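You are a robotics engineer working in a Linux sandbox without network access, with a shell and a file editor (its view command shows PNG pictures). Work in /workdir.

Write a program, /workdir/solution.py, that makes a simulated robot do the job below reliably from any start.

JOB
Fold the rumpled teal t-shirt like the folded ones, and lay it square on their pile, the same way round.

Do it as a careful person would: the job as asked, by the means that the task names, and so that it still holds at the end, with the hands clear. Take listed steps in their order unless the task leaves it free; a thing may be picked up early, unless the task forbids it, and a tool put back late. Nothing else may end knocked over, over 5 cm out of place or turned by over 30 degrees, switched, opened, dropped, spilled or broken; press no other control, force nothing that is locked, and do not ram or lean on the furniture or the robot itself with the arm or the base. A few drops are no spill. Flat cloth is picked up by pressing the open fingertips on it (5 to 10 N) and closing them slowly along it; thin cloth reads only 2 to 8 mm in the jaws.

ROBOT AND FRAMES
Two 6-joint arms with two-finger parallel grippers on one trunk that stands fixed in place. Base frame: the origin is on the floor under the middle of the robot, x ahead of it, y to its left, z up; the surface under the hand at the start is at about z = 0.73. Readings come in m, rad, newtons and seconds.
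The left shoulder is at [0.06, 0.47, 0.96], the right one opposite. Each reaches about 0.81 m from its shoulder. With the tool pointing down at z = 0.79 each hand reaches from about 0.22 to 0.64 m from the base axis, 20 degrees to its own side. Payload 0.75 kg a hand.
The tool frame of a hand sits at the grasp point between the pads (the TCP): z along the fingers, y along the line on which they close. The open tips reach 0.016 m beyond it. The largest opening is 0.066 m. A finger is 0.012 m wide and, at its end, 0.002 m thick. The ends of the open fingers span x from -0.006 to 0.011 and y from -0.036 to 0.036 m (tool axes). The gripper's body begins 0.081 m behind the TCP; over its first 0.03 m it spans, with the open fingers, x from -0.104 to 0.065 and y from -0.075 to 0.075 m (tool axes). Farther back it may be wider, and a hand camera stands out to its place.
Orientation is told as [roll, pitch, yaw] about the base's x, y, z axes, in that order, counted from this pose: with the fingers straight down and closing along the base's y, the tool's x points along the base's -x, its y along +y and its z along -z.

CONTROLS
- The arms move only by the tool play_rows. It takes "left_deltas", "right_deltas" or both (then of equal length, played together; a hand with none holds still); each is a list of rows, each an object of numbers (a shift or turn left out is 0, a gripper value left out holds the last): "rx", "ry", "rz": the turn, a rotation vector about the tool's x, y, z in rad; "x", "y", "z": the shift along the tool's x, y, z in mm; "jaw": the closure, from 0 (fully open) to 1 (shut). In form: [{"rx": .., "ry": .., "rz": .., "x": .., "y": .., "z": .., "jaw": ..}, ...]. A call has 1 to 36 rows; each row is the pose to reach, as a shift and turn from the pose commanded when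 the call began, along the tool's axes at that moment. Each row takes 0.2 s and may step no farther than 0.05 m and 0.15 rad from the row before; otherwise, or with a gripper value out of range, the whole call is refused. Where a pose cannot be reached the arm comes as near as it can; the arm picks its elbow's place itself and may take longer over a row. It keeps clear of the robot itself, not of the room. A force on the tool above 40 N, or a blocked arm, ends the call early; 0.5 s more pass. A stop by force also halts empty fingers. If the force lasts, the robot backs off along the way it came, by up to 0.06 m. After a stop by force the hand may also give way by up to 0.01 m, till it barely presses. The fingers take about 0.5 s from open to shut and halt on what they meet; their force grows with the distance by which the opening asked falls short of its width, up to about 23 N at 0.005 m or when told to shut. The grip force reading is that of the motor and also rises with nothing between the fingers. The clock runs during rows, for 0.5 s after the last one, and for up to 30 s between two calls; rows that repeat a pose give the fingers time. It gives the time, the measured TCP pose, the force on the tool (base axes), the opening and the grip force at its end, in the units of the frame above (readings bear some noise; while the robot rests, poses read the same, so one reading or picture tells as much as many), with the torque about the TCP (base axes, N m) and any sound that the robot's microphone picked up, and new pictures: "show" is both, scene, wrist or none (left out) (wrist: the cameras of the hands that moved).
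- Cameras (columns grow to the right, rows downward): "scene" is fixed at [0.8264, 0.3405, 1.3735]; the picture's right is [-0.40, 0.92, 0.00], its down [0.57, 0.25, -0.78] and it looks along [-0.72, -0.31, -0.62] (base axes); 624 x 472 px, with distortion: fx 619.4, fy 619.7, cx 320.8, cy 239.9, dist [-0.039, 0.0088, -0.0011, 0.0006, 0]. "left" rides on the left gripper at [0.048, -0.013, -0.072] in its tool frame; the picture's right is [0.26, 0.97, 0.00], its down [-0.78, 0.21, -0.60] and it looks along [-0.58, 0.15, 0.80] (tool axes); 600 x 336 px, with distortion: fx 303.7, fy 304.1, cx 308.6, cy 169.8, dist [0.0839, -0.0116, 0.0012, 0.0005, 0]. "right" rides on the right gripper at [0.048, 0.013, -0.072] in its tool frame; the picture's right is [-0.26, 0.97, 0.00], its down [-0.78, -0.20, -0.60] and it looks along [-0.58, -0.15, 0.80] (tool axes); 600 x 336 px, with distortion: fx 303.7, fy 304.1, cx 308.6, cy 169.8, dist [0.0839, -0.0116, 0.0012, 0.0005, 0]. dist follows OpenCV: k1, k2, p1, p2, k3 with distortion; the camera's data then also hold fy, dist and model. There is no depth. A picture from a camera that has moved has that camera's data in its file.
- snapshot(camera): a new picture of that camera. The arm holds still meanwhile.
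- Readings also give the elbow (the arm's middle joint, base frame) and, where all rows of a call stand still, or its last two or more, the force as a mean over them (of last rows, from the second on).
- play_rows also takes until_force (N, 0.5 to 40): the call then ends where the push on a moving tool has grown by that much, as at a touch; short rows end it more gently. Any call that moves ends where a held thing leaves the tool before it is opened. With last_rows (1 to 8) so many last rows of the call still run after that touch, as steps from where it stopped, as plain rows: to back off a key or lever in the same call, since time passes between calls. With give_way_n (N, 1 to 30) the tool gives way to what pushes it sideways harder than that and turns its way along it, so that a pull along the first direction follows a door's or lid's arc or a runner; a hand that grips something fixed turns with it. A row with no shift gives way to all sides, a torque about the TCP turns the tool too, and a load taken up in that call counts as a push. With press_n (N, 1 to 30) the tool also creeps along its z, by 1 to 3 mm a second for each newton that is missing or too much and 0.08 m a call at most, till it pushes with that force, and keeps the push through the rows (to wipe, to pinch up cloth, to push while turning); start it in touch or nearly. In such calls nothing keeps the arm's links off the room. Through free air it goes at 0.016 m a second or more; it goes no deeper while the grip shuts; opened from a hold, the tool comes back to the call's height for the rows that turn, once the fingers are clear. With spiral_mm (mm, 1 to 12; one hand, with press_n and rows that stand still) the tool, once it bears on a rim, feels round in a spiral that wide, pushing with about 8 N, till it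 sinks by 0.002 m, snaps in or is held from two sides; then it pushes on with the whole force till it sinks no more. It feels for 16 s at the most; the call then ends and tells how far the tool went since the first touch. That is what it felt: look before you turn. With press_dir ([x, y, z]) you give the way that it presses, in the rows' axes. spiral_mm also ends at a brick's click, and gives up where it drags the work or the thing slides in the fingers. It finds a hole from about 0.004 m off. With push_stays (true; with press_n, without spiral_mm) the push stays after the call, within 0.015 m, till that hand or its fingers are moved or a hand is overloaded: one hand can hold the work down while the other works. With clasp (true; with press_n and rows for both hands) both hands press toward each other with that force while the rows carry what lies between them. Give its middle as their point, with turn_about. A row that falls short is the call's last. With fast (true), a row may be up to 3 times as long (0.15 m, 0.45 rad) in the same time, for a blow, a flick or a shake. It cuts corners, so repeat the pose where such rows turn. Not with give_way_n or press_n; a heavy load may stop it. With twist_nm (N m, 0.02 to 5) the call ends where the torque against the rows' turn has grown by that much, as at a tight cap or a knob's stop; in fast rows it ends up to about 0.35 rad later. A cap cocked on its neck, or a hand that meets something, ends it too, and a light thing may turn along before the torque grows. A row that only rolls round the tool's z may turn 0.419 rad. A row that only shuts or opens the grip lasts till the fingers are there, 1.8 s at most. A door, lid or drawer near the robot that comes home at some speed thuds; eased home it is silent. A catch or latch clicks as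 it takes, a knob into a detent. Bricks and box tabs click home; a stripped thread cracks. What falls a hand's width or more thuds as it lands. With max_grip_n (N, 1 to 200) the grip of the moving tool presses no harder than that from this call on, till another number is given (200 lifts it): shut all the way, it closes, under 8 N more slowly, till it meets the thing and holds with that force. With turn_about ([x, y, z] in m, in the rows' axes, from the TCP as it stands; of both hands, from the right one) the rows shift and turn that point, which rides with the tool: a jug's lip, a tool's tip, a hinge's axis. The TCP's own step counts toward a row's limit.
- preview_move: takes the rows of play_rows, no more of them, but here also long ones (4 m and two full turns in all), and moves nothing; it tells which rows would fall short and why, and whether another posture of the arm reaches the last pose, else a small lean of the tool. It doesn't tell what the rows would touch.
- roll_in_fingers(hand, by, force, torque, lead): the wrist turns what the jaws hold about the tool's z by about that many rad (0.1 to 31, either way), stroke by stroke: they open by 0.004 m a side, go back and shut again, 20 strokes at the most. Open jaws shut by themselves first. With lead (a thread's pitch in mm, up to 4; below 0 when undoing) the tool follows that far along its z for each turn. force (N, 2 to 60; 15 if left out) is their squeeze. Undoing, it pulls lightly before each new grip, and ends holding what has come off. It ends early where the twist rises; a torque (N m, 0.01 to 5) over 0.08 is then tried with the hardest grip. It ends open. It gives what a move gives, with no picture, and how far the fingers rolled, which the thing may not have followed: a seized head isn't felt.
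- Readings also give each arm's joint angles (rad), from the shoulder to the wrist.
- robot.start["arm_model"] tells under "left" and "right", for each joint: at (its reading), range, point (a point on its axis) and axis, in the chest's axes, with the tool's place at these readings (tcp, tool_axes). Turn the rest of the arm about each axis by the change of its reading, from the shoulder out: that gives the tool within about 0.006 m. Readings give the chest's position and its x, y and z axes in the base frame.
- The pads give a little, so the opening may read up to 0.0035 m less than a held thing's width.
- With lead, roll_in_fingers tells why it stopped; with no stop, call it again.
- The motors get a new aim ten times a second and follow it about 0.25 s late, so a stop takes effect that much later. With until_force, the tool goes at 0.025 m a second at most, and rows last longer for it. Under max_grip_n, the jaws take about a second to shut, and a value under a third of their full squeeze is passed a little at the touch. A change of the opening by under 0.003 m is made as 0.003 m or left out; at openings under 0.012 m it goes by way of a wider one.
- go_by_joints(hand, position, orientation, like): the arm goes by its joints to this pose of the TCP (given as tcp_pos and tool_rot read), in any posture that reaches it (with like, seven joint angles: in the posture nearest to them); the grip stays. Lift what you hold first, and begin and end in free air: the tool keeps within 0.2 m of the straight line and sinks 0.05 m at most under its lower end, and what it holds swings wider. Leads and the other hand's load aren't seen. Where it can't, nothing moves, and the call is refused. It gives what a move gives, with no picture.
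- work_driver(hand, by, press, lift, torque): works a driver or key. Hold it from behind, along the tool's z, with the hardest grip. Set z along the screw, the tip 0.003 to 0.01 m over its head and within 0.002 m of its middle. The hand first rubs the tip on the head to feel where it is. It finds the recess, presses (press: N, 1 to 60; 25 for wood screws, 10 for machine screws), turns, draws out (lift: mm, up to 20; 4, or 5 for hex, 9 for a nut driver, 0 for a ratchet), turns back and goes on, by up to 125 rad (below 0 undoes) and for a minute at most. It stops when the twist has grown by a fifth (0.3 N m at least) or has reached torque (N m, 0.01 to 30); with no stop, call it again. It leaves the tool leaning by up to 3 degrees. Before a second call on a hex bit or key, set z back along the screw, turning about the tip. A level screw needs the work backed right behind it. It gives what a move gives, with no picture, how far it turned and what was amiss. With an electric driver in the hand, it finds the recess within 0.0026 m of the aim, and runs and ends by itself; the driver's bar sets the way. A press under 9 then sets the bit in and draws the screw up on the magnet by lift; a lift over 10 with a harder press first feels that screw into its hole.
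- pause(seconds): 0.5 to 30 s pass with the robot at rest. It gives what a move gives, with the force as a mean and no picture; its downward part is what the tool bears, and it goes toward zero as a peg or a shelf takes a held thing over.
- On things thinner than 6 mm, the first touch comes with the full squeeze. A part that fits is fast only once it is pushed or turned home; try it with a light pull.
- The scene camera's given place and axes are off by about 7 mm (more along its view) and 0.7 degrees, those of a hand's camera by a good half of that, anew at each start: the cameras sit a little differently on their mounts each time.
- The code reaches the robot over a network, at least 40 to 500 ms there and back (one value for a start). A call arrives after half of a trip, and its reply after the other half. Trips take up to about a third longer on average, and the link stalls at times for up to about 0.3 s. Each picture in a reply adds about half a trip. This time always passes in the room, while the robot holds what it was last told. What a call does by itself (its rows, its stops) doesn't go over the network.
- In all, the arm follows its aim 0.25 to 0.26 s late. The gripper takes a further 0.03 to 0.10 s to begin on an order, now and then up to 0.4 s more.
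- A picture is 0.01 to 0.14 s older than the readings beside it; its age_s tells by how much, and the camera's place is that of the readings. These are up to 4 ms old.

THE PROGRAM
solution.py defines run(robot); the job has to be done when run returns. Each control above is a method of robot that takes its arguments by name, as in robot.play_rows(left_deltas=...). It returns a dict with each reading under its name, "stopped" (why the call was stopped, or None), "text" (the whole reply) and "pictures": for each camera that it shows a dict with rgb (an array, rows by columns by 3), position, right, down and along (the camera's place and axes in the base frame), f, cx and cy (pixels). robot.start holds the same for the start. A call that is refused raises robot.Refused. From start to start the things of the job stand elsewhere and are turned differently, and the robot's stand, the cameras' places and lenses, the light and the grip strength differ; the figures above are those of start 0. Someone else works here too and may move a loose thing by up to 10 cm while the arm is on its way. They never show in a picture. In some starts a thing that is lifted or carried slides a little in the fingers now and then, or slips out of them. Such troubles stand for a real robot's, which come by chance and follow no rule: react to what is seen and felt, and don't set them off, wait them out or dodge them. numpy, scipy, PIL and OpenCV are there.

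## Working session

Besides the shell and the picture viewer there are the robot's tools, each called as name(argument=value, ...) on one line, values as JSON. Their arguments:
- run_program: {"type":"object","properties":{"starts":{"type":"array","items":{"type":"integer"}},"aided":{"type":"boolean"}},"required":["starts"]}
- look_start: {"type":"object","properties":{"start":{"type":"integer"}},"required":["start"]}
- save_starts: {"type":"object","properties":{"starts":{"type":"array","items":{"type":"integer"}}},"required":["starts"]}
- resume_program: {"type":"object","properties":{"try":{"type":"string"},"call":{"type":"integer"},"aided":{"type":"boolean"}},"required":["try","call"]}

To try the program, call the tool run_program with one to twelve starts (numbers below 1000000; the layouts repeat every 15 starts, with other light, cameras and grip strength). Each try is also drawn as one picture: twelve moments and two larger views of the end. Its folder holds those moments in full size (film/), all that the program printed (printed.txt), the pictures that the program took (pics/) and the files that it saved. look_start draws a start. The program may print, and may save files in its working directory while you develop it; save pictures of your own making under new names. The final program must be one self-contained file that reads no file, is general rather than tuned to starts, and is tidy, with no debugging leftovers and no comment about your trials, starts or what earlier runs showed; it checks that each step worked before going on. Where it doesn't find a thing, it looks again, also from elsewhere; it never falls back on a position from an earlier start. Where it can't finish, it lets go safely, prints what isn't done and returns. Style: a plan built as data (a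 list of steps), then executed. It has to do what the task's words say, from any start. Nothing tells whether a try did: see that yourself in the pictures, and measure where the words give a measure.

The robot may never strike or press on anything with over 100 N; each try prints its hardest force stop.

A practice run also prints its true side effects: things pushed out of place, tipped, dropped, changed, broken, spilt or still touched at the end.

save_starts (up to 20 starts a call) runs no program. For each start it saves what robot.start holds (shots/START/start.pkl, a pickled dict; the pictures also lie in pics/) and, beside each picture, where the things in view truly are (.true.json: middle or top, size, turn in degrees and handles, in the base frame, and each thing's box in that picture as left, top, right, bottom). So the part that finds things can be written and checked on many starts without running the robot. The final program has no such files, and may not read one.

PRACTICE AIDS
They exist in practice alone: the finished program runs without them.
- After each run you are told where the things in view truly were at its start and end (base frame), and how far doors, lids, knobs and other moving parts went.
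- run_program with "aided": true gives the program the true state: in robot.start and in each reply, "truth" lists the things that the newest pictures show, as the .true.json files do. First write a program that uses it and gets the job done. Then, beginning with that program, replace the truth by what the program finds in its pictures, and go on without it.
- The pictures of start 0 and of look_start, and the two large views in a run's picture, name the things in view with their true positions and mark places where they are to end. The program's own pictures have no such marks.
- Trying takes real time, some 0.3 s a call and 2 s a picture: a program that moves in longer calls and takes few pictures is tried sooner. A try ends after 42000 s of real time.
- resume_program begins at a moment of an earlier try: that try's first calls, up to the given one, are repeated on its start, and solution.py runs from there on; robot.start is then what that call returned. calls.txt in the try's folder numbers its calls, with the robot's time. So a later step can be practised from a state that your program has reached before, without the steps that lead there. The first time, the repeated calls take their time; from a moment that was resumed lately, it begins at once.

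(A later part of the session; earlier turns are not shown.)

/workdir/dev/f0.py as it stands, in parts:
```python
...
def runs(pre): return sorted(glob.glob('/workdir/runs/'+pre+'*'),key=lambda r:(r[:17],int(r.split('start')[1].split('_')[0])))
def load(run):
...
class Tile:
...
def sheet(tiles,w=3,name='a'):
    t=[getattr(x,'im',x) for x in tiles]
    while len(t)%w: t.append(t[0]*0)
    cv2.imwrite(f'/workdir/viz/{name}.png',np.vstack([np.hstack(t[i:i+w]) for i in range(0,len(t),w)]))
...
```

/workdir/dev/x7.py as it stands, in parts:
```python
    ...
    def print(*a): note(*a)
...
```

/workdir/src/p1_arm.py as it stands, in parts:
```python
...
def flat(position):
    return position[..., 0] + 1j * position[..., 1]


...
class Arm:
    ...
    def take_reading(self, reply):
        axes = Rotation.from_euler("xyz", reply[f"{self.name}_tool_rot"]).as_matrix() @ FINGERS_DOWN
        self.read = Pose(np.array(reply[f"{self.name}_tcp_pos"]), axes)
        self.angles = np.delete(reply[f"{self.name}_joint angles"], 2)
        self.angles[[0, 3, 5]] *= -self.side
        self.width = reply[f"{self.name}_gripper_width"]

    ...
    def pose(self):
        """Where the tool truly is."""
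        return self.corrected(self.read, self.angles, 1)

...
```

```bash
cd /workdir; cat > dev/h3.py <<'EOF'
# slides: fingertip in the board's frame at hover, touch and end
exec(open('/workdir/dev/f0.py').read())
import re
for r in runs(sys.argv[1]):
    log,arms,views=load(r); print(r[-3:])
    def thing(name,i,step):
        while 0<=i<len(log):
            t=[t for t in log[i].get('truth',[]) if name in t['name']]
            if t and log[i].get('pictures'): return complex(*t[0]['centre'][:2]),1j*np.exp(1j*np.radians(t[0]['yaw']))
            i+=step
    for n,i in enumerate(map(int,re.findall(r'\[(\d+)\] slide',open(r+'/notes.txt').read()))):
        if r[-3:]=='107' and 2<n<17: continue
        j=next(k for k in range(i,len(log)) if log[k].get('pictures'))
        for a in arms:
            zs=[log[k]['goal'][a.name][0][2] for k in range(i,j)]
            low=[k for k,z in zip(range(i,j),zs) if z<0.78]
            if low: break
        b0,b1,o0,o1=thing('board',i-1,-1),thing('board',j,1),thing('orange',i-1,-1),thing('orange',j,1)
        if not b1 or not o1: continue
        s=''
        for k in low:
            a.take_reading(log[k]); p=a.pose(); e=np.array([(-0.006,0,0.016),(0.011,0,0.016)])@p.axes.T+p.position; e=e[e[:,2].argmin()]
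            b=b1 if k==low[-1] else b0; l=(flat(e)-b[0])/b[1]; s+=' (%4.0f %4.0f %3.0f)'%(l.real*1e3,l.imag*1e3,(e[2]-0.738)*1e3)
        f=lambda z:'%4.0f %4.0f'%(z.real*1e3,z.imag*1e3); g=lambda z:'%5.2f %5.2f'%(z.real,z.imag)
        way=flat(log[low[-1]]['goal'][a.name][0]-log[low[-2]]['goal'][a.name][0])/b0[1]
        print('%3d'%i,a.name[0],s,'| way',f(way),'| board',f((b1[0]-b0[0])/b0[1]),'%3.0f'%np.degrees(np.angle(b1[1]/b0[1])),'| shirt',f((o0[0]-b0[0])/b0[1]),'>',f((o1[0]-b1[0])/b1[1]),'%3.0f'%np.degrees(np.angle(o1[1]/b1[1])),'| z',g(flat(p.axes[:,2])/b0[1]),'x',g(flat(p.axes[:,0])/b0[1]),'F',log[low[-1]][a.name+'_ft_force'])
EOF
python dev/h3.py 030; python dev/h3.py 023 | head -3
```

```text
105
 48 r  ( -19  107   2) ( -14   98   1) ( -72  161  -9) | way  -74   88 | board   -1    1   1 | shirt   -5   -5 >   -4   -9  -1 | z  0.52 -0.56 x -0.66  0.22 F [18.3, 2.8, 7.6]
 56 r  ( -16  105   1) (  -9   95  -0) ( -62  163  -8) | way  -93  119 | board  -19   25   3 | shirt   -4   -9 >   -4  -19   0 | z  0.50 -0.53 x  0.03  0.80 F [17.3, 1.8, 9.9]
 64 r  (  16   95  -1) (  21   83  -0) (  10  157  -9) | way  -20  149 | board   -2   29   1 | shirt   -4  -19 >   -3  -24  -1 | z  0.51 -0.51 x -0.66  0.28 F [19.7, -3.2, 10.6]
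 72 r  (  23   89   4) (  27   78   1) (  42   77  -1) | way  -38  164 | board  -24  132  11 | shirt   -3  -24 >   -3  -27  -4 | z  0.48 -0.49 x -0.77  0.17 F [12.8, 3.5, 13.5]
 80 r  (-104   90  10) (-105   80  -0) ( -98   56  -0) | way   -3 -168 | board   18 -103  21 | shirt   -3  -27 >    0  -39   4 | z  0.22 -0.53 x -0.90  0.20 F [-12.5, -2.1, 13.9]
 88 r  (  91   79   9) (  94   69  10) (  98   69  -1) | way   16  167 | board   39  111  21 | shirt    0  -39 >   -2  -45   0 | z  0.22 -0.57 x -0.56 -0.74 F [12.8, 6.0, 13.3]
 96 r  (  30   68   4) (  31   56   1) (  30   52  -1) | way    3   98 | board    5   80   2 | shirt   -2  -45 >   -3  -54  -1 | z -0.18 -0.58 x -0.91 -0.21 F [11.3, 8.0, 12.7]
107
 37 r  (-108  103   4) (-110   95   3) (-174  231  -9) | way  -70  153 | board   -0   -1   0 | shirt   -5   -5 >   -3   -8   3 | z -0.57 -0.49 x -0.00  0.81 F [0.5, -18.9, 16.8]
 45 r  (-112   95   8) (-111   88   6) (-140  235  -9) | way  -31  165 | board   -0   -1   0 | shirt   -3   -8 >   -3   -8   3 | z -0.48 -0.53 x -0.01  0.80 F [-5.1, -21.6, 17.3]
 53 r  (-109   96   6) (-110   91   5) (-137  240  -9) | way  -29  165 | board    0    0   0 | shirt   -3   -8 >   -3   -9   4 | z -0.48 -0.52 x -0.00  0.80 F [-5.9, -17.4, 14.5]
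179 r  (-112   87   8) (-110   81   5) (-167  223  -9) | way  -59  157 | board    0    0   0 | shirt   -0  -13 >   -0  -13   5 | z -0.57 -0.51 x  0.13  0.71 F [-0.9, -16.9, 17.3]
187 r  (-113   84   9) (-111   78   5) (-121  109  -1) | way  -15  167 | board  -51   89 -21 | shirt   -0  -13 >   -0  -14   5 | z -0.37 -0.54 x  0.01  0.81 F [-4.6, -12.1, 14.7]
195 r  ( -81   86   9) ( -81   83   9) ( -73  151  -8) | way    9  168 | board    1   -4   0 | shirt   -0  -14 >    1  -14   6 | z -0.05 -0.62 x -0.81 -0.43 F [8.5, 8.8, 3.0]
109
 36 r  (-111  102   2) (-105   87   2) (-104   87   2) | way -108  129 | board -103  104  -6 | shirt   -6   -4 >   -4   -6   1 | z  0.06 -0.53 x -0.88 -0.42 F [13.4, 2.3, 14.9]
 44 r  (-110   98   6) (-105   88   2) ( -99   85   1) | way  -23  166 | board  -61  121 -23 | shirt   -4   -6 >   -3  -11   4 | z  0.08 -0.59 x  0.82 -0.42 F [3.0, -9.8, 16.3]
 52 r  (-112   87   5) (-113   81   2) (-117   91   2) | way  -31  165 | board  -62  105 -23 | shirt   -3  -11 >   -2  -12   5 | z  0.10 -0.57 x -0.84  0.39 F [-2.5, -16.4, 13.5]
 60 l  (-111   88   4) (-110   78   1) (-202  -14   1) | way  -47   66 | board   45   60 -23 | shirt   -2  -12 >  -77  -65  20 | z  0.07 -0.56 x -0.86 -0.45 F [8.7, -14.5, 10.5]
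 70 l  ( -81  142   3) ( -80  133   0) ( -32   51  -0) | way  115   -5 | board   45   60 -23 | shirt  -51   30 >  -68  -84  24 | z  0.25 -0.73 x -0.20  0.60 F [-12.6, 11.3, 13.9]
 82 l  (-148  118  10) (-151  109   1) ( -96   35   0) | way  128   38 | board   45   60 -23 | shirt  -51    9 >    8  -37   7 | z -0.05 -0.59 x -0.83 -0.42 F [-19.5, 13.7, 13.3]
110
 37 r  ( -99  102   5) ( -99   95   0) (-103  102   0) | way    3  168 | board  -55  114 -29 | shirt   -5   -5 >   -5   -5   1 | z -0.23 -0.52 x -0.93 -0.15 F [-4.5, -12.5, 12.5]
 47 r  ( -38  108   7) ( -35   99   1) ( -36  106   0) | way  -17  132 | board  -23  115  -7 | shirt   -5   -5 >   -5   -6   1 | z  0.22 -0.53 x -0.91  0.20 F [-10.1, -16.0, 13.8]
 55 l  (-110  105  -0) (-104   96   4) ( -87   84  -2) | way   40   48 | board   11   33  -7 | shirt   -5   -6 >   -1  -11   2 | z  0.40 -0.58 x -0.59  0.42 F [-14.7, 12.9, 12.5]
 65 l  (-100  103   9) ( -99   93  -0) ( -87   65  -1) | way   -4  -45 | board   -1   -9   6 | shirt   -1  -11 >    2  -20   8 | z  0.55 -0.46 x -0.80 -0.04 F [-6.7, 12.7, 12.2]
 75 l  (-112   80   8) (-104   69   6) ( -86   63  -1) | way   39  127 | board    2   92 -15 | shirt    2  -20 >    7  -25   9 | z  0.37 -0.56 x -0.73  0.32 F [-12.0, 3.8, 13.4]
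113
 36 l  (-107  101  -0) (-107   91  -1) (-100   70  -1) | way  112  101 | board  -10   13  -3 | shirt   -5   -5 >   -6   -8   4 | z  0.06 -0.70 x -0.76  0.43 F [3.4, -6.6, 7.9]
 46 l  (-111   87  19) (-114   76   8) ( -99  180  -9) | way   29  130 | board    0   -1   0 | shirt   -6   -8 >   -3   -9   5 | z -0.11 -0.78 x -0.54  0.57 F [0.0, -22.4, 9.3]
 56 l  (-111   87   3) (-111   76   1) (-112   73  -1) | way   62  117 | board    0    0   0 | shirt   -3   -9 >   -1  -10   5 | z -0.08 -0.76 x -0.04  0.65 F [0.6, -2.0, 5.7]
 66 l  (-109   82  14) (-110   77   0) (-110   72  -2) | way   62  117 | board    0    0   0 | shirt   -1  -10 >   -0  -11   5 | z -0.07 -0.77 x -0.03  0.63 F [-0.2, 0.2, 7.3]
 76 l  (-110   83  11) (-108   76  -0) (-108   74  -2) | way   47  125 | board    0    0   0 | shirt   -0  -11 >    1  -12   5 | z -0.09 -0.76 x -0.03  0.64 F [-3.6, 7.6, 9.2]
 86 r  (-108   88   2) (-109   80  -0) (-106   84   0) | way   68   70 | board   46   41 -11 | shirt    1  -12 >    0  -13   6 | z -0.12 -0.54 x -0.64  0.68 F [-13.0, -16.4, 14.6]
 94 l  ( -75   88  13) ( -72   76   8) ( -55   62  -1) | way   25  131 | board  -10  107 -14 | shirt    0  -13 >    3  -20   6 | z  0.29 -0.61 x -0.83  0.22 F [4.6, -16.1, 12.5]
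115
 36 r  ( -77  101   7) ( -77   91   0) ( -78   93   1) | way  -87  144 | board  -84  125  -5 | shirt   -5   -4 >   -4   -8   3 | z  0.02 -0.51 x -0.89 -0.39 F [-5.0, -16.4, 14.6]
 44 l  (-110   96   3) (-111   84  -1) ( -88   63  -2) | way   43  162 | board  -19  120 -28 | shirt   -4   -8 >   -4  -13   7 | z  0.19 -0.66 x -0.59  0.51 F [4.0, -17.3, 13.7]
 82 l  (-117   86   3) (-113   78  -0) (-100   59  -1) | way   25 -166 | board   45  -88  27 | shirt   -4  -13 >   -3  -16  10 | z  0.43 -0.49 x -0.86  0.02 F [-5.7, 19.5, 15.0]
 92 r  ( -89   81   4) ( -90   73   1) ( -90   73  -0) | way  117 -121 | board  117 -114   0 | shirt   -3  -16 >   -3  -16  11 | z  0.15 -0.47 x -0.95  0.17 F [2.2, 12.8, 14.4]
105
106
107
```

```bash
cd /workdir; grep -l press_n dev/*.py; grep -A8 '\[56\] slide' runs/030_start113/trace.txt | cut -c1-260 | sed -n 4,7p; cat > dev/h4.py <<'EOF'
# close views of the pile charted on the board's plane: RUN:call+call ...
exec(open('/workdir/dev/f0.py').read())
T=[]
for spec in sys.argv[1:]:
    r,calls=spec.split(':'); log,arms,views=load(runs(r)[0]); calls=list(map(int,calls.split('+')))
    for i in calls:
        t=[t for o in log[i::-1] for t in o.get('truth',[]) if 'board' in t['name']][0]; c=complex(*t['centre'][:2])
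        V=views(i)
        for v in V: v.hidden&=False
        T.append(Tile(V,c,0.19,0.738,330,f'{r[-3:]} {i}'))
sheet(T,6)
EOF
python dev/h4.py 030_start107:34+35+36 030_start105:45+46+47 030_start109:57+58+59 030_start115:89+90+91 030_start113:33+34+35 030_start110:84+83+82
```

```text
dev/base0.py
dev/e3.py
[58] draw_pile n=11 t=212.2 real=5278 l:[ 0.26  -0.198  0.765] e=[ 1.483  2.387 -5.206] F=[-8.7, 17.4, 5.1] w=0.0
[59] draw_pile n=2 t=213.4 real=5286 l:[ 0.26  -0.205  0.757] e=[ 1.896  0.926 -4.226] F=[-8.5, 19.0, 7.8] w=0.0
[60] draw_pile n=14 t=214.9 real=5300 l:[ 0.329 -0.091  0.757] e=[ -67.864 -113.417   -8.027] F=[0.6, -2.0, 5.7] w=0.0 left hand out of reach, approached as far as the arm can:row 3 (row 3: joint 2 at its end (1 is at the shoulder); short by 0.0 m and 0.0 rad)
[61] draw_pile n=7 t=217.2 real=5316 l:[ 0.267 -0.164  0.904] e=[  0.069   0.952 -13.43 ] F=[3.4, -9.4, 2.0] w=0.0
```

```bash
cd /workdir; wc -l src/*.py; ls dev; ls runs | tail -20
```

```text
  279 src/p1_arm.py
  260 src/p2_view.py
  262 src/p3_find.py
  302 src/p4_plan.py
  565 src/p5_job.py
 1668 total
base0.py
base1.py
c1.py
c2.py
c3.py
cal0.py
cal1.py
cal2.py
chain.py
chain2.py
dry.py
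e1.py
e2.py
e3.py
e4.py
e5.py
e6.py
e7.py
err_31.pkl
err_46.pkl
f0.py
f1.py
f10.py
f11.py
f12.py
f13.py
f14.py
f15.py
f16.py
f17.py
f18.py
f19.py
f2.py
f20.py
f3.py
f4.py
f5.py
f6.py
f7.py
f8.py
f9.py
fake.py
fake_truth.py
g1.py
g1.sh
g2.py
g3.py
g4.py
g5.py
g6.py
g7.py
g8.py
g9.py
h1.py
h2.py
h3.py
h4.py
mk.sh
sheet.py
sub.py
t1.py
t10.py
t2.py
t3.py
t4.py
t5.py
t6.py
t7.py
t8.py
t9.py
v1.py
v10.py
v2.py
v3.py
v4.py
v5.py
v6.py
v7.py
v8.py
v9.py
vis0.py
why.py
wrap.py
x1.py
x2.py
x3.py
x4.py
x5.py
x6.py
x7.py
x8.py
x9.py
y.py
021_start111
022_start111
023_start105
023_start106
023_start107
023_start111
023_start113
023_start115
024_start115
025_start115
026_start115
027_start115
028_start115
029_start115
030_start105
030_start107
030_start109
030_start110
030_start113
030_start115
```

View /workdir/viz/a.png

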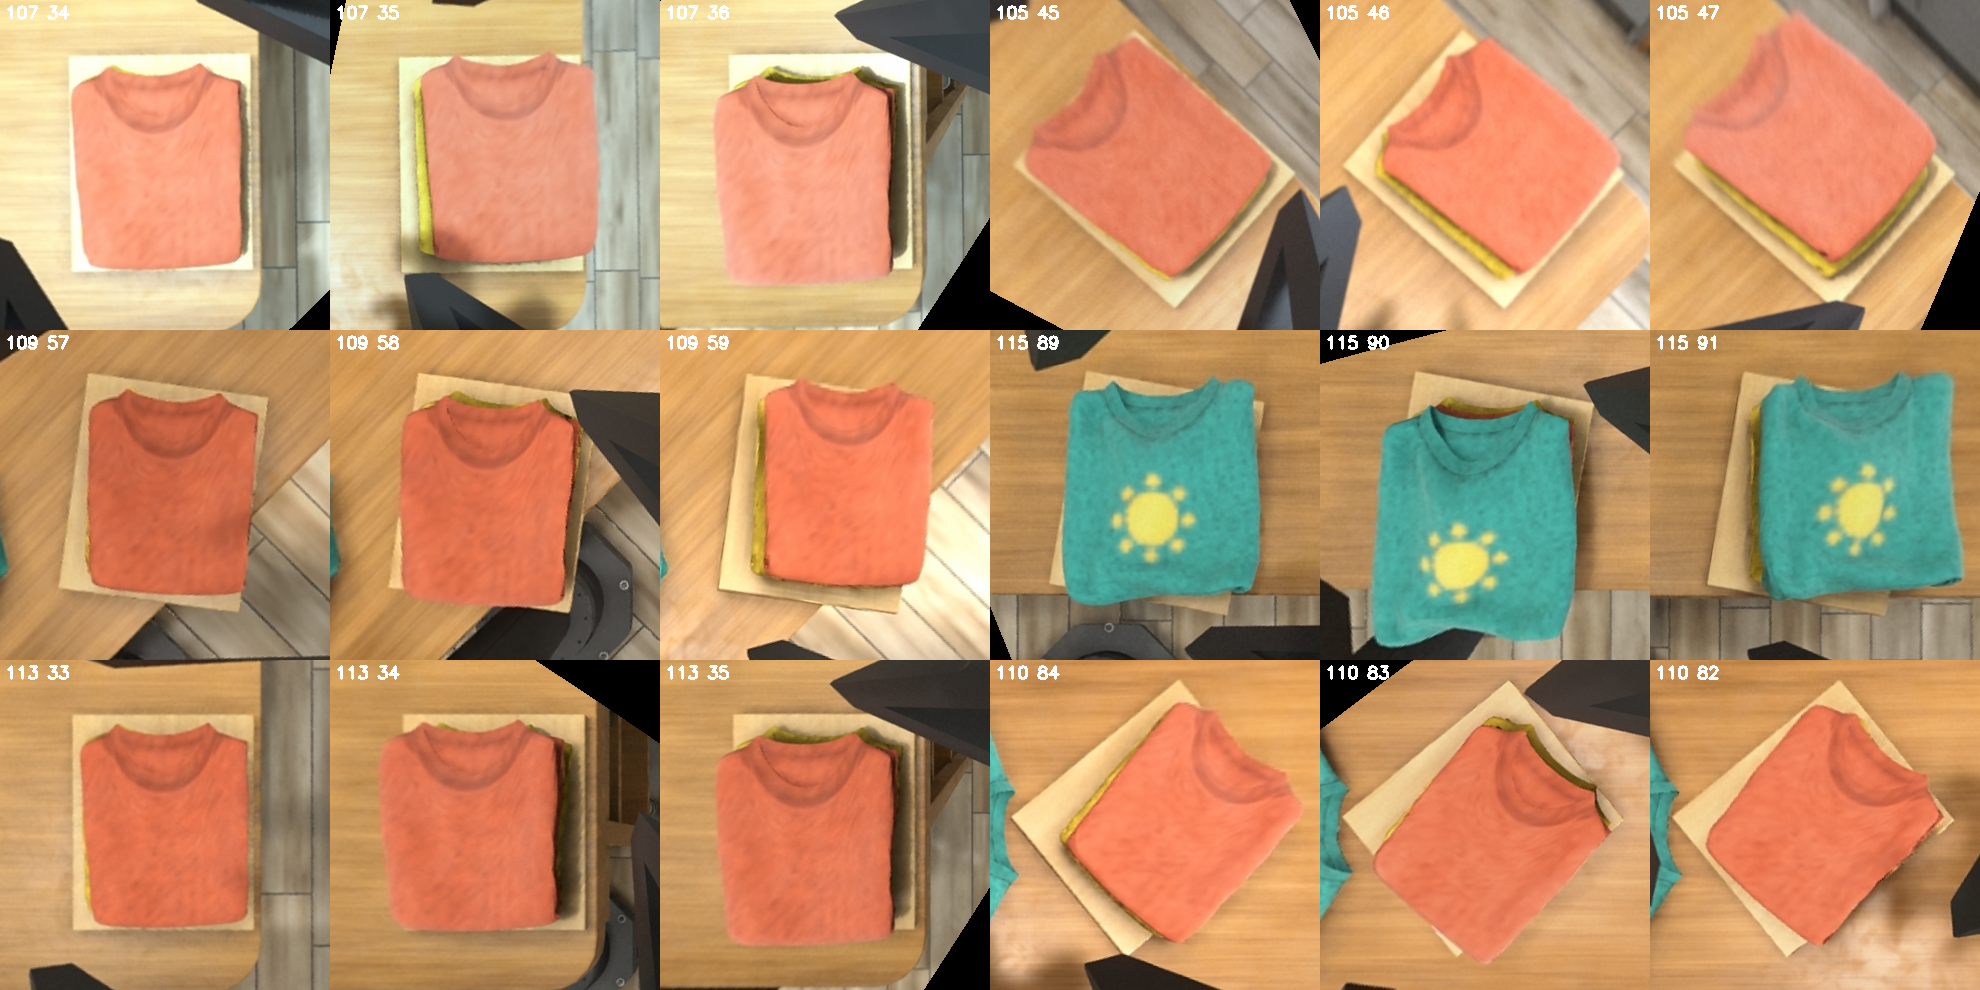

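```bash
cd /workdir; cat src/p4_plan.py
```

```text
# ---------------------------------------------------------------- choosing poses

# Postures for looking, the same for both hands but mirrored: x, y, z, yaw, pitch, roll.
OVERVIEWS = [(0.48, 0.14, 1.15, 0.6, -0.6, -0.6), (0.4, 0.3, 1.2, 0.4, -0.4, -0.4), (0.28, 0.29, 1.2, 0.7, -0.7, -0.3)]
SURVEY = [(0.3, 0.27, 1.15, 1.8, -0.8, -0.5), (0.53, 0.24, 1.05, 1.8, -0.8, 0.5), (0.38, 0.15, 1.25, 0.8, -0.5, -0.6),
          *OVERVIEWS, (0.41, 0.13, 0.98, -0.5, -0.4, -0.6), (0.5, 0.2, 0.98, -1.0, -0.3, 0.5),
          (0.57, 0.25, 0.98, -2.3, -0.1, 0.4), (0.54, 0.13, 0.98, -2.7, -0.2, 0.3), (0.54, 0.29, 0.98, -2.6, 0.1, 0.0),
          (0.37, 0.13, 1.25, -2.7, -0.9, 0.5), (0.29, 0.22, 1.15, 2.4, -0.8, -0.6)]


def posture(arm, x, y, z, yaw, pitch, roll):
    return Pose(np.array([x, y * arm.side, z]), tool_axes(yaw * arm.side, pitch, roll * arm.side))


def vantage(sample, points, z, earlier):
    """A pose from which the camera of a sample view sees these points whole, sharply and from a new side."""
    arm, random = sample.arm, np.random.default_rng(len(earlier))
    yaw, pitch, roll, distance, across, down = random.uniform(
        (-np.pi, -1.0, -0.7, 0.25, -0.25, -0.25), (np.pi, 0.6, 0.7, 0.6, 0.25, 0.05), (30000, 6)).T
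    axes = tool_axes(yaw, pitch, roll)
    camera = axes @ sample.mount.axes
    sight = np.einsum("nij,nj->ni", camera, at(across + 1j * down, 1.0))
    origin = at(points.mean(), z) - distance[:, None] * sight
    position = origin - axes @ sample.mount.position
    free = np.pad(~arm.fingers[1:-1, 1:-1], 1).astype(np.uint8)
    margin = cv2.remap(cv2.distanceTransform(free, cv2.DIST_L2, 3),
                       sample.pixels_of((at(points, z) - origin[:, None]) @ camera), None, cv2.INTER_NEAREST)
    slant = flat(sight) / -sight[:, 2]
    cost = (arm.strain(position, axes, 0.88) + excess((0.97 - position[:, 2]) / 0.02) + excess((position[:, 0] - 0.72) / 0.03)
            + excess(-position[:, 1] * arm.side / 0.03) + excess((18 - margin) / 6).sum(1)
            + 5 * distance + np.abs(slant) ** 2 + 0.03 * ((arm.solve(position, axes)[0] - arm.angles) ** 2).sum(1))
    for view in earlier:
        ray = at(points.mean(), z) - view.camera().position
        cost += 4 * np.exp(-np.abs(slant - flat(ray) / -ray[2]) ** 2 / 0.4 ** 2)
    return Pose(position[cost.argmin()], axes[cost.argmin()])


# Fingertips with cloth between them: their middle and height, the line from the right hand to the left,
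# how far apart they are, and how far the fingers had best lean ahead, square to that line.
Hold = namedtuple("Hold", "middle z line span lean", defaults=(0.0, 0.0))


def tip_of(arm, hold):
    return at(hold.middle + arm.side * hold.line * hold.span / 2, hold.z)


def pinches(first, second, z=TABLE_Z):
    """The two ways of taking a pair of points, one with each hand."""
    return [Hold((first + second) / 2, z, sign * unit(first - second), np.abs(first - second)) for sign in (1, -1)]


class Leans:
    """Attitudes that a hand may take on a line of cloth, and how awkward it is to pinch in each.

    The fingers close across the line, and in the pinch their tips are level. `care` tells how much twisting
    the cloth matters, `stride` how far a joint may turn from one hold to the next.
    """

    def __init__(self, yaws, pitches, rolls, care, stride):
        self.care, self.stride = care, stride
        yaw, pitch, roll = (part.ravel() for part in np.meshgrid(yaws, pitches, rolls))
        self.axes = tool_axes(yaw, pitch, roll)
        self.ahead = np.arctan2(-self.axes[:, 1, 2], -self.axes[:, 2, 2])
        self.awkward = care * yaw ** 2 + pitch ** 2 + excess((np.abs(pitch) - 0.6) / 0.1)
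        self.pinching = np.flatnonzero(np.isclose(roll, 0) & (np.abs(pitch) < 0.8) & (care * yaw ** 2 < 2.5))


def fan(most, count):
    return np.linspace(-most, most, count)


ROUGH = Leans([0.0], fan(0.9, 13), fan(1.4, 9), 6, 3.0)
WRY = Leans(fan(0.6, 5), fan(0.75, 11), [0.0], 6, 3.0)
FINE = Leans(fan(0.9, 13), fan(0.9, 13), fan(1.5, 21), 6, 1.2)
LOOSE = Leans(fan(1.5, 13), fan(0.9, 13), fan(1.5, 11), 0.4, 1.5)
ALOFT = Leans(fan(0.3, 3), fan(0.75, 7), fan(1.2, 9), 6, 3.0)


def crowding(arm, hold, axes):
    """Grows from 0 as the gripper's body nears the plane halfway to the other hand."""
    span = np.asarray(hold.span)[..., None]
    inward = -arm.side * flat(gripper_body(-FINGERTIP * axes[..., 2], axes)) / np.asarray(hold.line)[..., None, None]
    return (span > 0) * excess((inward.real.max(-1) + 0.014 - span / 2) / 0.005)


def route(arm, holds, leans, pile):
    """How hard it is to pinch at the first hold and go through the others, and the hand's axes at each.

    The fields of the holds may be arrays, to weigh many moves at once.
    """
    totals, attitudes, pinching = [], [], leans.pinching
    twist = leans.care * (1 - leans.axes[pinching, 0] @ leans.axes[:, 0].T)
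    for facing in (1, -1):
        total, chosen, angles = 0, [], []
        for hold in holds:
            axes = ((tool_axes(np.angle(facing * hold.line)) @ FINGERS_DOWN)[..., None, :, :]
                    @ (leans.axes if chosen else leans.axes[pinching]))
            tip = tip_of(arm, hold)[..., None, :]
            cost = 3 * arm.strain(tip - FINGERTIP * axes[..., 2], axes, pile=pile) + 3 * crowding(arm, hold, axes)
            if chosen:
                cost = (cost + 0.25 * (facing * leans.ahead - np.asarray(hold.lean)[..., None]) ** 2)[..., None, :] + twist
                axes = np.take_along_axis(axes, cost.argmin(-1)[..., None, None], -3)
                total = total + cost.min(-1)
            else:
                total = cost + leans.awkward[pinching]
            chosen.append(axes)
            angles.append(arm.solve(tip - FINGERTIP * axes[..., 2], axes)[0])
        totals.append(total + 10 * excess(np.abs(np.diff(angles, axis=0)) - leans.stride).sum((0, -1)))
        attitudes.append(np.stack(chosen, -3))
    totals, attitudes = np.concatenate(totals, -1), np.concatenate(attitudes, -4)
    return totals.min(-1), np.take_along_axis(attitudes, totals.argmin(-1)[..., None, None, None, None], -4)[..., 0, :, :, :]


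def crossing(hold):
    """Grows from 0 as the hands cross over."""
    return excess((-hold.line.imag - 0.2) / 0.15)


def effort(arms, holds, leans=ROUGH, pile=None):
    """A rough measure of how hard these moves are."""
    return sum(route(arm, holds, leans, pile)[0] for arm in arms) + (len(arms) > 1) * crossing(holds[0])


def stretch(arms, holds):
    """A still rougher measure: it grows from 0 as the holds get too far from the shoulders."""
    return sum(excess((np.linalg.norm(tip_of(arm, hold) - arm.shoulder, axis=-1) - 0.72) / 0.03) for hold in holds for arm in arms)


def gap(poses):
    """The least distance between the middle lines of the two arms."""
    lines = []
    for arm, pose in poses.items():
        joints = arm.links(arm.solve(*pose)[0])[0]
        lines.append(np.r_[np.linspace(joints[2], joints[4], 7), np.linspace(joints[4], pose.position, 5)])
    return np.linalg.norm(lines[0][:, None] - lines[1], axis=-1).min() if len(lines) > 1 else np.inf


# How hard a move is, the poses of the hands at each hold, the number of the hold at which the cloth hangs before
# it is laid down, and what else speaks against the move.
Move = namedtuple("Move", "effort holds poses hang drawback", defaults=(0, 0.0))


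def cheapest(moves):
    return min(moves, key=lambda move: move.effort + move.drawback)


def plan_move(arms, lift, lay, leans=FINE, pile=None):
    holds = lift + lay
    cost, poses = 0, [{} for _ in holds]
    for arm in arms:
        own, attitudes = route(arm, holds, leans, pile)
        for hold, axes, stop in zip(holds, attitudes, poses):
            stop[arm] = Pose(tip_of(arm, hold) - FINGERTIP * axes[:, 2], axes)
        cost += own
    return Move(cost + sum(excess((0.135 - gap(stop)) / 0.01) for stop in poses), holds, poses, len(lift))


def swing_between(first, last):
    """The angle from one line of the hands to another, the way round that does not cross the arms."""
    return np.angle(last / 1j) - np.angle(first / 1j)


def lifting(pinch, hang, clear):
    """Holds that take the cloth from the pinch straight up by `clear` and then round to where it hangs."""
    swing = swing_between(pinch.line, hang.line)
    count = max(3, int(np.ceil(abs(swing) / 0.45)))
    return [pinch] + [Hold(pinch.middle + share * (hang.middle - pinch.middle),
                           pinch.z + max(np.sqrt(share) * (hang.z - pinch.z), clear), pinch.line * np.exp(1j * share * swing),
                           pinch.span + share * (hang.span - pinch.span), share * hang.lean)
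                      for share in np.arange(count) / count]


# How cloth is laid down by dragging it: the span of the hands; their way, as distance still to go and
# height; the outline that the cloth will have, as distance behind the hands + i * place along their line;
# and how far it is first lifted straight up.
Drape = namedtuple("Drape", "span way outline clear", defaults=(0.06,))


def drape_holds(drape, middle, line, trail, floor=TABLE_Z):
    return [Hold(middle - 1j * line * trail * behind, floor + height, line, drape.span, 0.5 * trail)
            for behind, height in drape.way]


def cramp(room, points):
    """Grows from 0 as cloth at these points nears the bounds of the room."""
    margin = ROOM_GRID.sample(room, points)
    return (excess((0.015 - margin) / 0.012) + 0.15 * excess(1 - margin / 0.06)).sum(0)


def plan_drape(arms, room, pinch, drape, trail, afterwards, leans=FINE):
    """The best move that takes the cloth at the pinch and lays it down again within the room.

    The cloth comes to lie ahead of the hands' line if `trail` is 1 and behind it if -1. `afterwards` tells how
    hard the next step would be, given a function that places points of the drape's outline on the table.
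    """
    middles = ROOM_GRID.points[::5, ::5][room[::5, ::5] > 0]
    middles, lines = (part.ravel() for part in np.meshgrid(middles, 1j * np.exp(1j * np.radians(np.arange(-96, 97, 8)))))

    def place(local, part=slice(None)):
        return middles[part] + lines[part] * (local.imag - 1j * trail * local.real)

    cost = cramp(room, place(drape.outline[:, None])) + 0.3 * swing_between(pinch.line, lines) ** 2
    far = stretch(arms, drape_holds(drape, middles, lines, trail))
    best = np.argsort(cost + far)[:4000]
    middles, lines, cost, far = middles[best], lines[best], cost[best], far[best]
    cost = cost + np.concatenate([afterwards(partial(place, part=slice(k, k + 500))) for k in range(0, len(cost), 500)])
    best = np.argsort(cost + far)[:500]
    middles, lines, cost = middles[best], lines[best], cost[best]
    holds = drape_holds(drape, middles, lines, trail)
    rough = cost + effort(arms, [holds[-1] if leans is LOOSE else pinch._replace(line=pinch.line + 0 * lines)] + holds,
                          ROUGH)
    moves = []
    for k in np.argsort(rough)[:8]:
        holds = drape_holds(drape, middles[k], lines[k], trail)
        moves.append(plan_move(arms, lifting(pinch, holds[0], drape.clear), holds, leans)._replace(drawback=cost[k]))
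    return cheapest(moves)


# The board under the pile: its top, its rim beside the shirts, and how far from the middle of that rim it may be touched.
BOARD_Z, BOARD_RIM, RIM_REACH = TABLE_Z + 0.008, 0.022, 0.1
# The way over which the board swings into line behind a fingertip, and how far from its middle its friction acts.
SLEW, GYRATION = 0.31, 0.155
# A finger on the rim leans away from the shirts by at least this slope.
RIM_LEAN = 0.6


def slid(pile, spot, way):
    """Where a pile comes to lie when a spot of its board, counted from its middle, is dragged along a straight way."""
    bearing = np.angle(spot / way)
    slant = np.exp(1j * (2 * np.arctan(np.tan(bearing / 2) * np.exp(-np.abs(way) / SLEW)) - bearing))
    return pile._replace(middle=pile.middle + spot * (1 - slant) + way, collar=pile.collar * slant)


def slide_length(pile, goal, side):
    """About how far a pile has to be slid, by the rim on one side, to come to a goal; turning it may take a detour."""
    slant = np.angle(goal.collar / pile.collar)
    shift = (goal.middle - pile.middle) / (pile.collar * np.exp(0.5j * slant))
    twist = GYRATION ** 2 * slant + side * shift.real * (pile.width + BOARD_RIM) / 2
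    return np.hypot(shift.real, np.maximum(np.abs(shift.imag), np.abs(twist) / RIM_REACH))


def overreach(arms, points, inwards):
    """Grows from 0 as neither hand can go from one point of the rim to another, the shirts lying toward `inwards`."""
    outs = np.array([points - flat(arm.shoulder) for arm in arms])
    return excess((np.abs(outs) - np.interp(np.abs(np.angle(outs / inwards)), (1.2, 2.8), (0.69, 0.47))) / 0.02).sum(1).min(0)


# Where the fingertip is set down and where it ends, and where the pile then lies.
Slide = namedtuple("Slide", "points pile")


def first_slide(arms, pile, goal, side, hindrance):
    """Search for the fewest straight slides that bring a pile close to a goal.

    Returns the first of them, or None if the pile is close enough.
    `hindrance` tells what speaks against places of the pile and of the fingertip.
    """
    def miss(piles):
        return (np.abs(piles.middle - goal.middle) / 0.012) ** 2 + (np.angle(piles.collar / goal.collar) / 0.13) ** 2

    spots, ways = (part.ravel() for part in np.meshgrid(
        1j * side * ((pile.width + BOARD_RIM) / 2 + 1j * fan(RIM_REACH, 7)),
        np.outer(np.linspace(0.02, 0.16, 9), np.exp(1j * np.radians(np.arange(0, 360, 8))))))
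    piles, costs, best, slides, firsts = some(pile, [0]), np.zeros(1), (miss(pile) - 1, None), None, None
    for _ in range(8):
        before, action = np.divmod(np.arange(len(costs) * len(ways)), len(ways))
        starts = some(piles, before)
        spot, way = starts.collar * spots[action], starts.collar * ways[action]
        ends, points = slid(starts, spot, way), starts.middle + np.array([spot, spot + way + 0.008 * unit(way)])
        inwards = -1j * side * np.array([starts.collar, ends.collar])
        to_go = slide_length(ends, goal, side)
        costs = costs[before] + 1 + 4 * to_go + overreach(arms, points, inwards) + hindrance(ends, points)
        slides, firsts = (slides, firsts[before]) if slides else (Slide(points, ends), action)
        totals = costs + miss(ends)
        if totals.min() < best[0]:
            best = (totals.min(), firsts[totals.argmin()])
        order = np.argsort(costs + 12 * to_go)
        cells = np.round(ends.middle[order] / 0.025) + 100 * np.round(np.angle(ends.collar[order]) / 0.1)
        kept = order[np.sort(np.unique(cells, return_index=True)[1])[:40]]
        piles, costs, firsts = some(ends, kept), costs[kept], firsts[kept]
        if costs.min() > best[0]:
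            break
    return None if best[1] is None else Slide(slides.points[:, best[1]], some(slides.pile, best[1]))


def poking(arm, points, inwards):
    """A move in one attitude: down with the shut fingers on one point of the rim, along to another, and up again."""
    axes = tool_axes(*(part.ravel() for part in np.meshgrid(
        np.linspace(-np.pi, np.pi, 36, endpoint=False), fan(1.1, 19), fan(1.1, 19))))
    ends = np.array([(-0.006, 0.0, FINGERTIP), (0.011, 0.0, FINGERTIP)]) @ np.swapaxes(axes, -1, -2)
    end = np.take_along_axis(ends, ends[..., 2].argmin(-1)[:, None, None], 1)[:, 0]
    lean = (flat(axes[..., 2]) / inwards[:, None]).real.min(0) / -axes[:, 2, 2]
    axes, end = axes[lean > RIM_LEAN], end[lean > RIM_LEAN]
    way, lift = at(np.linspace(*points, 4), BOARD_Z)[:, None] - end, 0.11 * UP - 0.06 * axes[..., 2]
    way = np.r_[way[:1] + lift, way, way[-1:] + lift]
    angles = arm.solve(way, axes)[0]
    cost = (arm.strain(way, axes).sum(0) + 3 * (1 + axes[:, 2, 2]) + 0.5 * (flat(axes[..., 0]) / inwards[0]).real ** 2
            + 0.02 * ((angles[0] - arm.angles) ** 2).sum(1) + 10 * excess(np.abs(np.diff(angles, axis=0)) - 1).sum((0, 2)))
    best = cost.argmin()
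    return Move(cost[best], points, [{arm: Pose(position, axes[best])} for position in way[[0, 1, -2, -1], best]])
```

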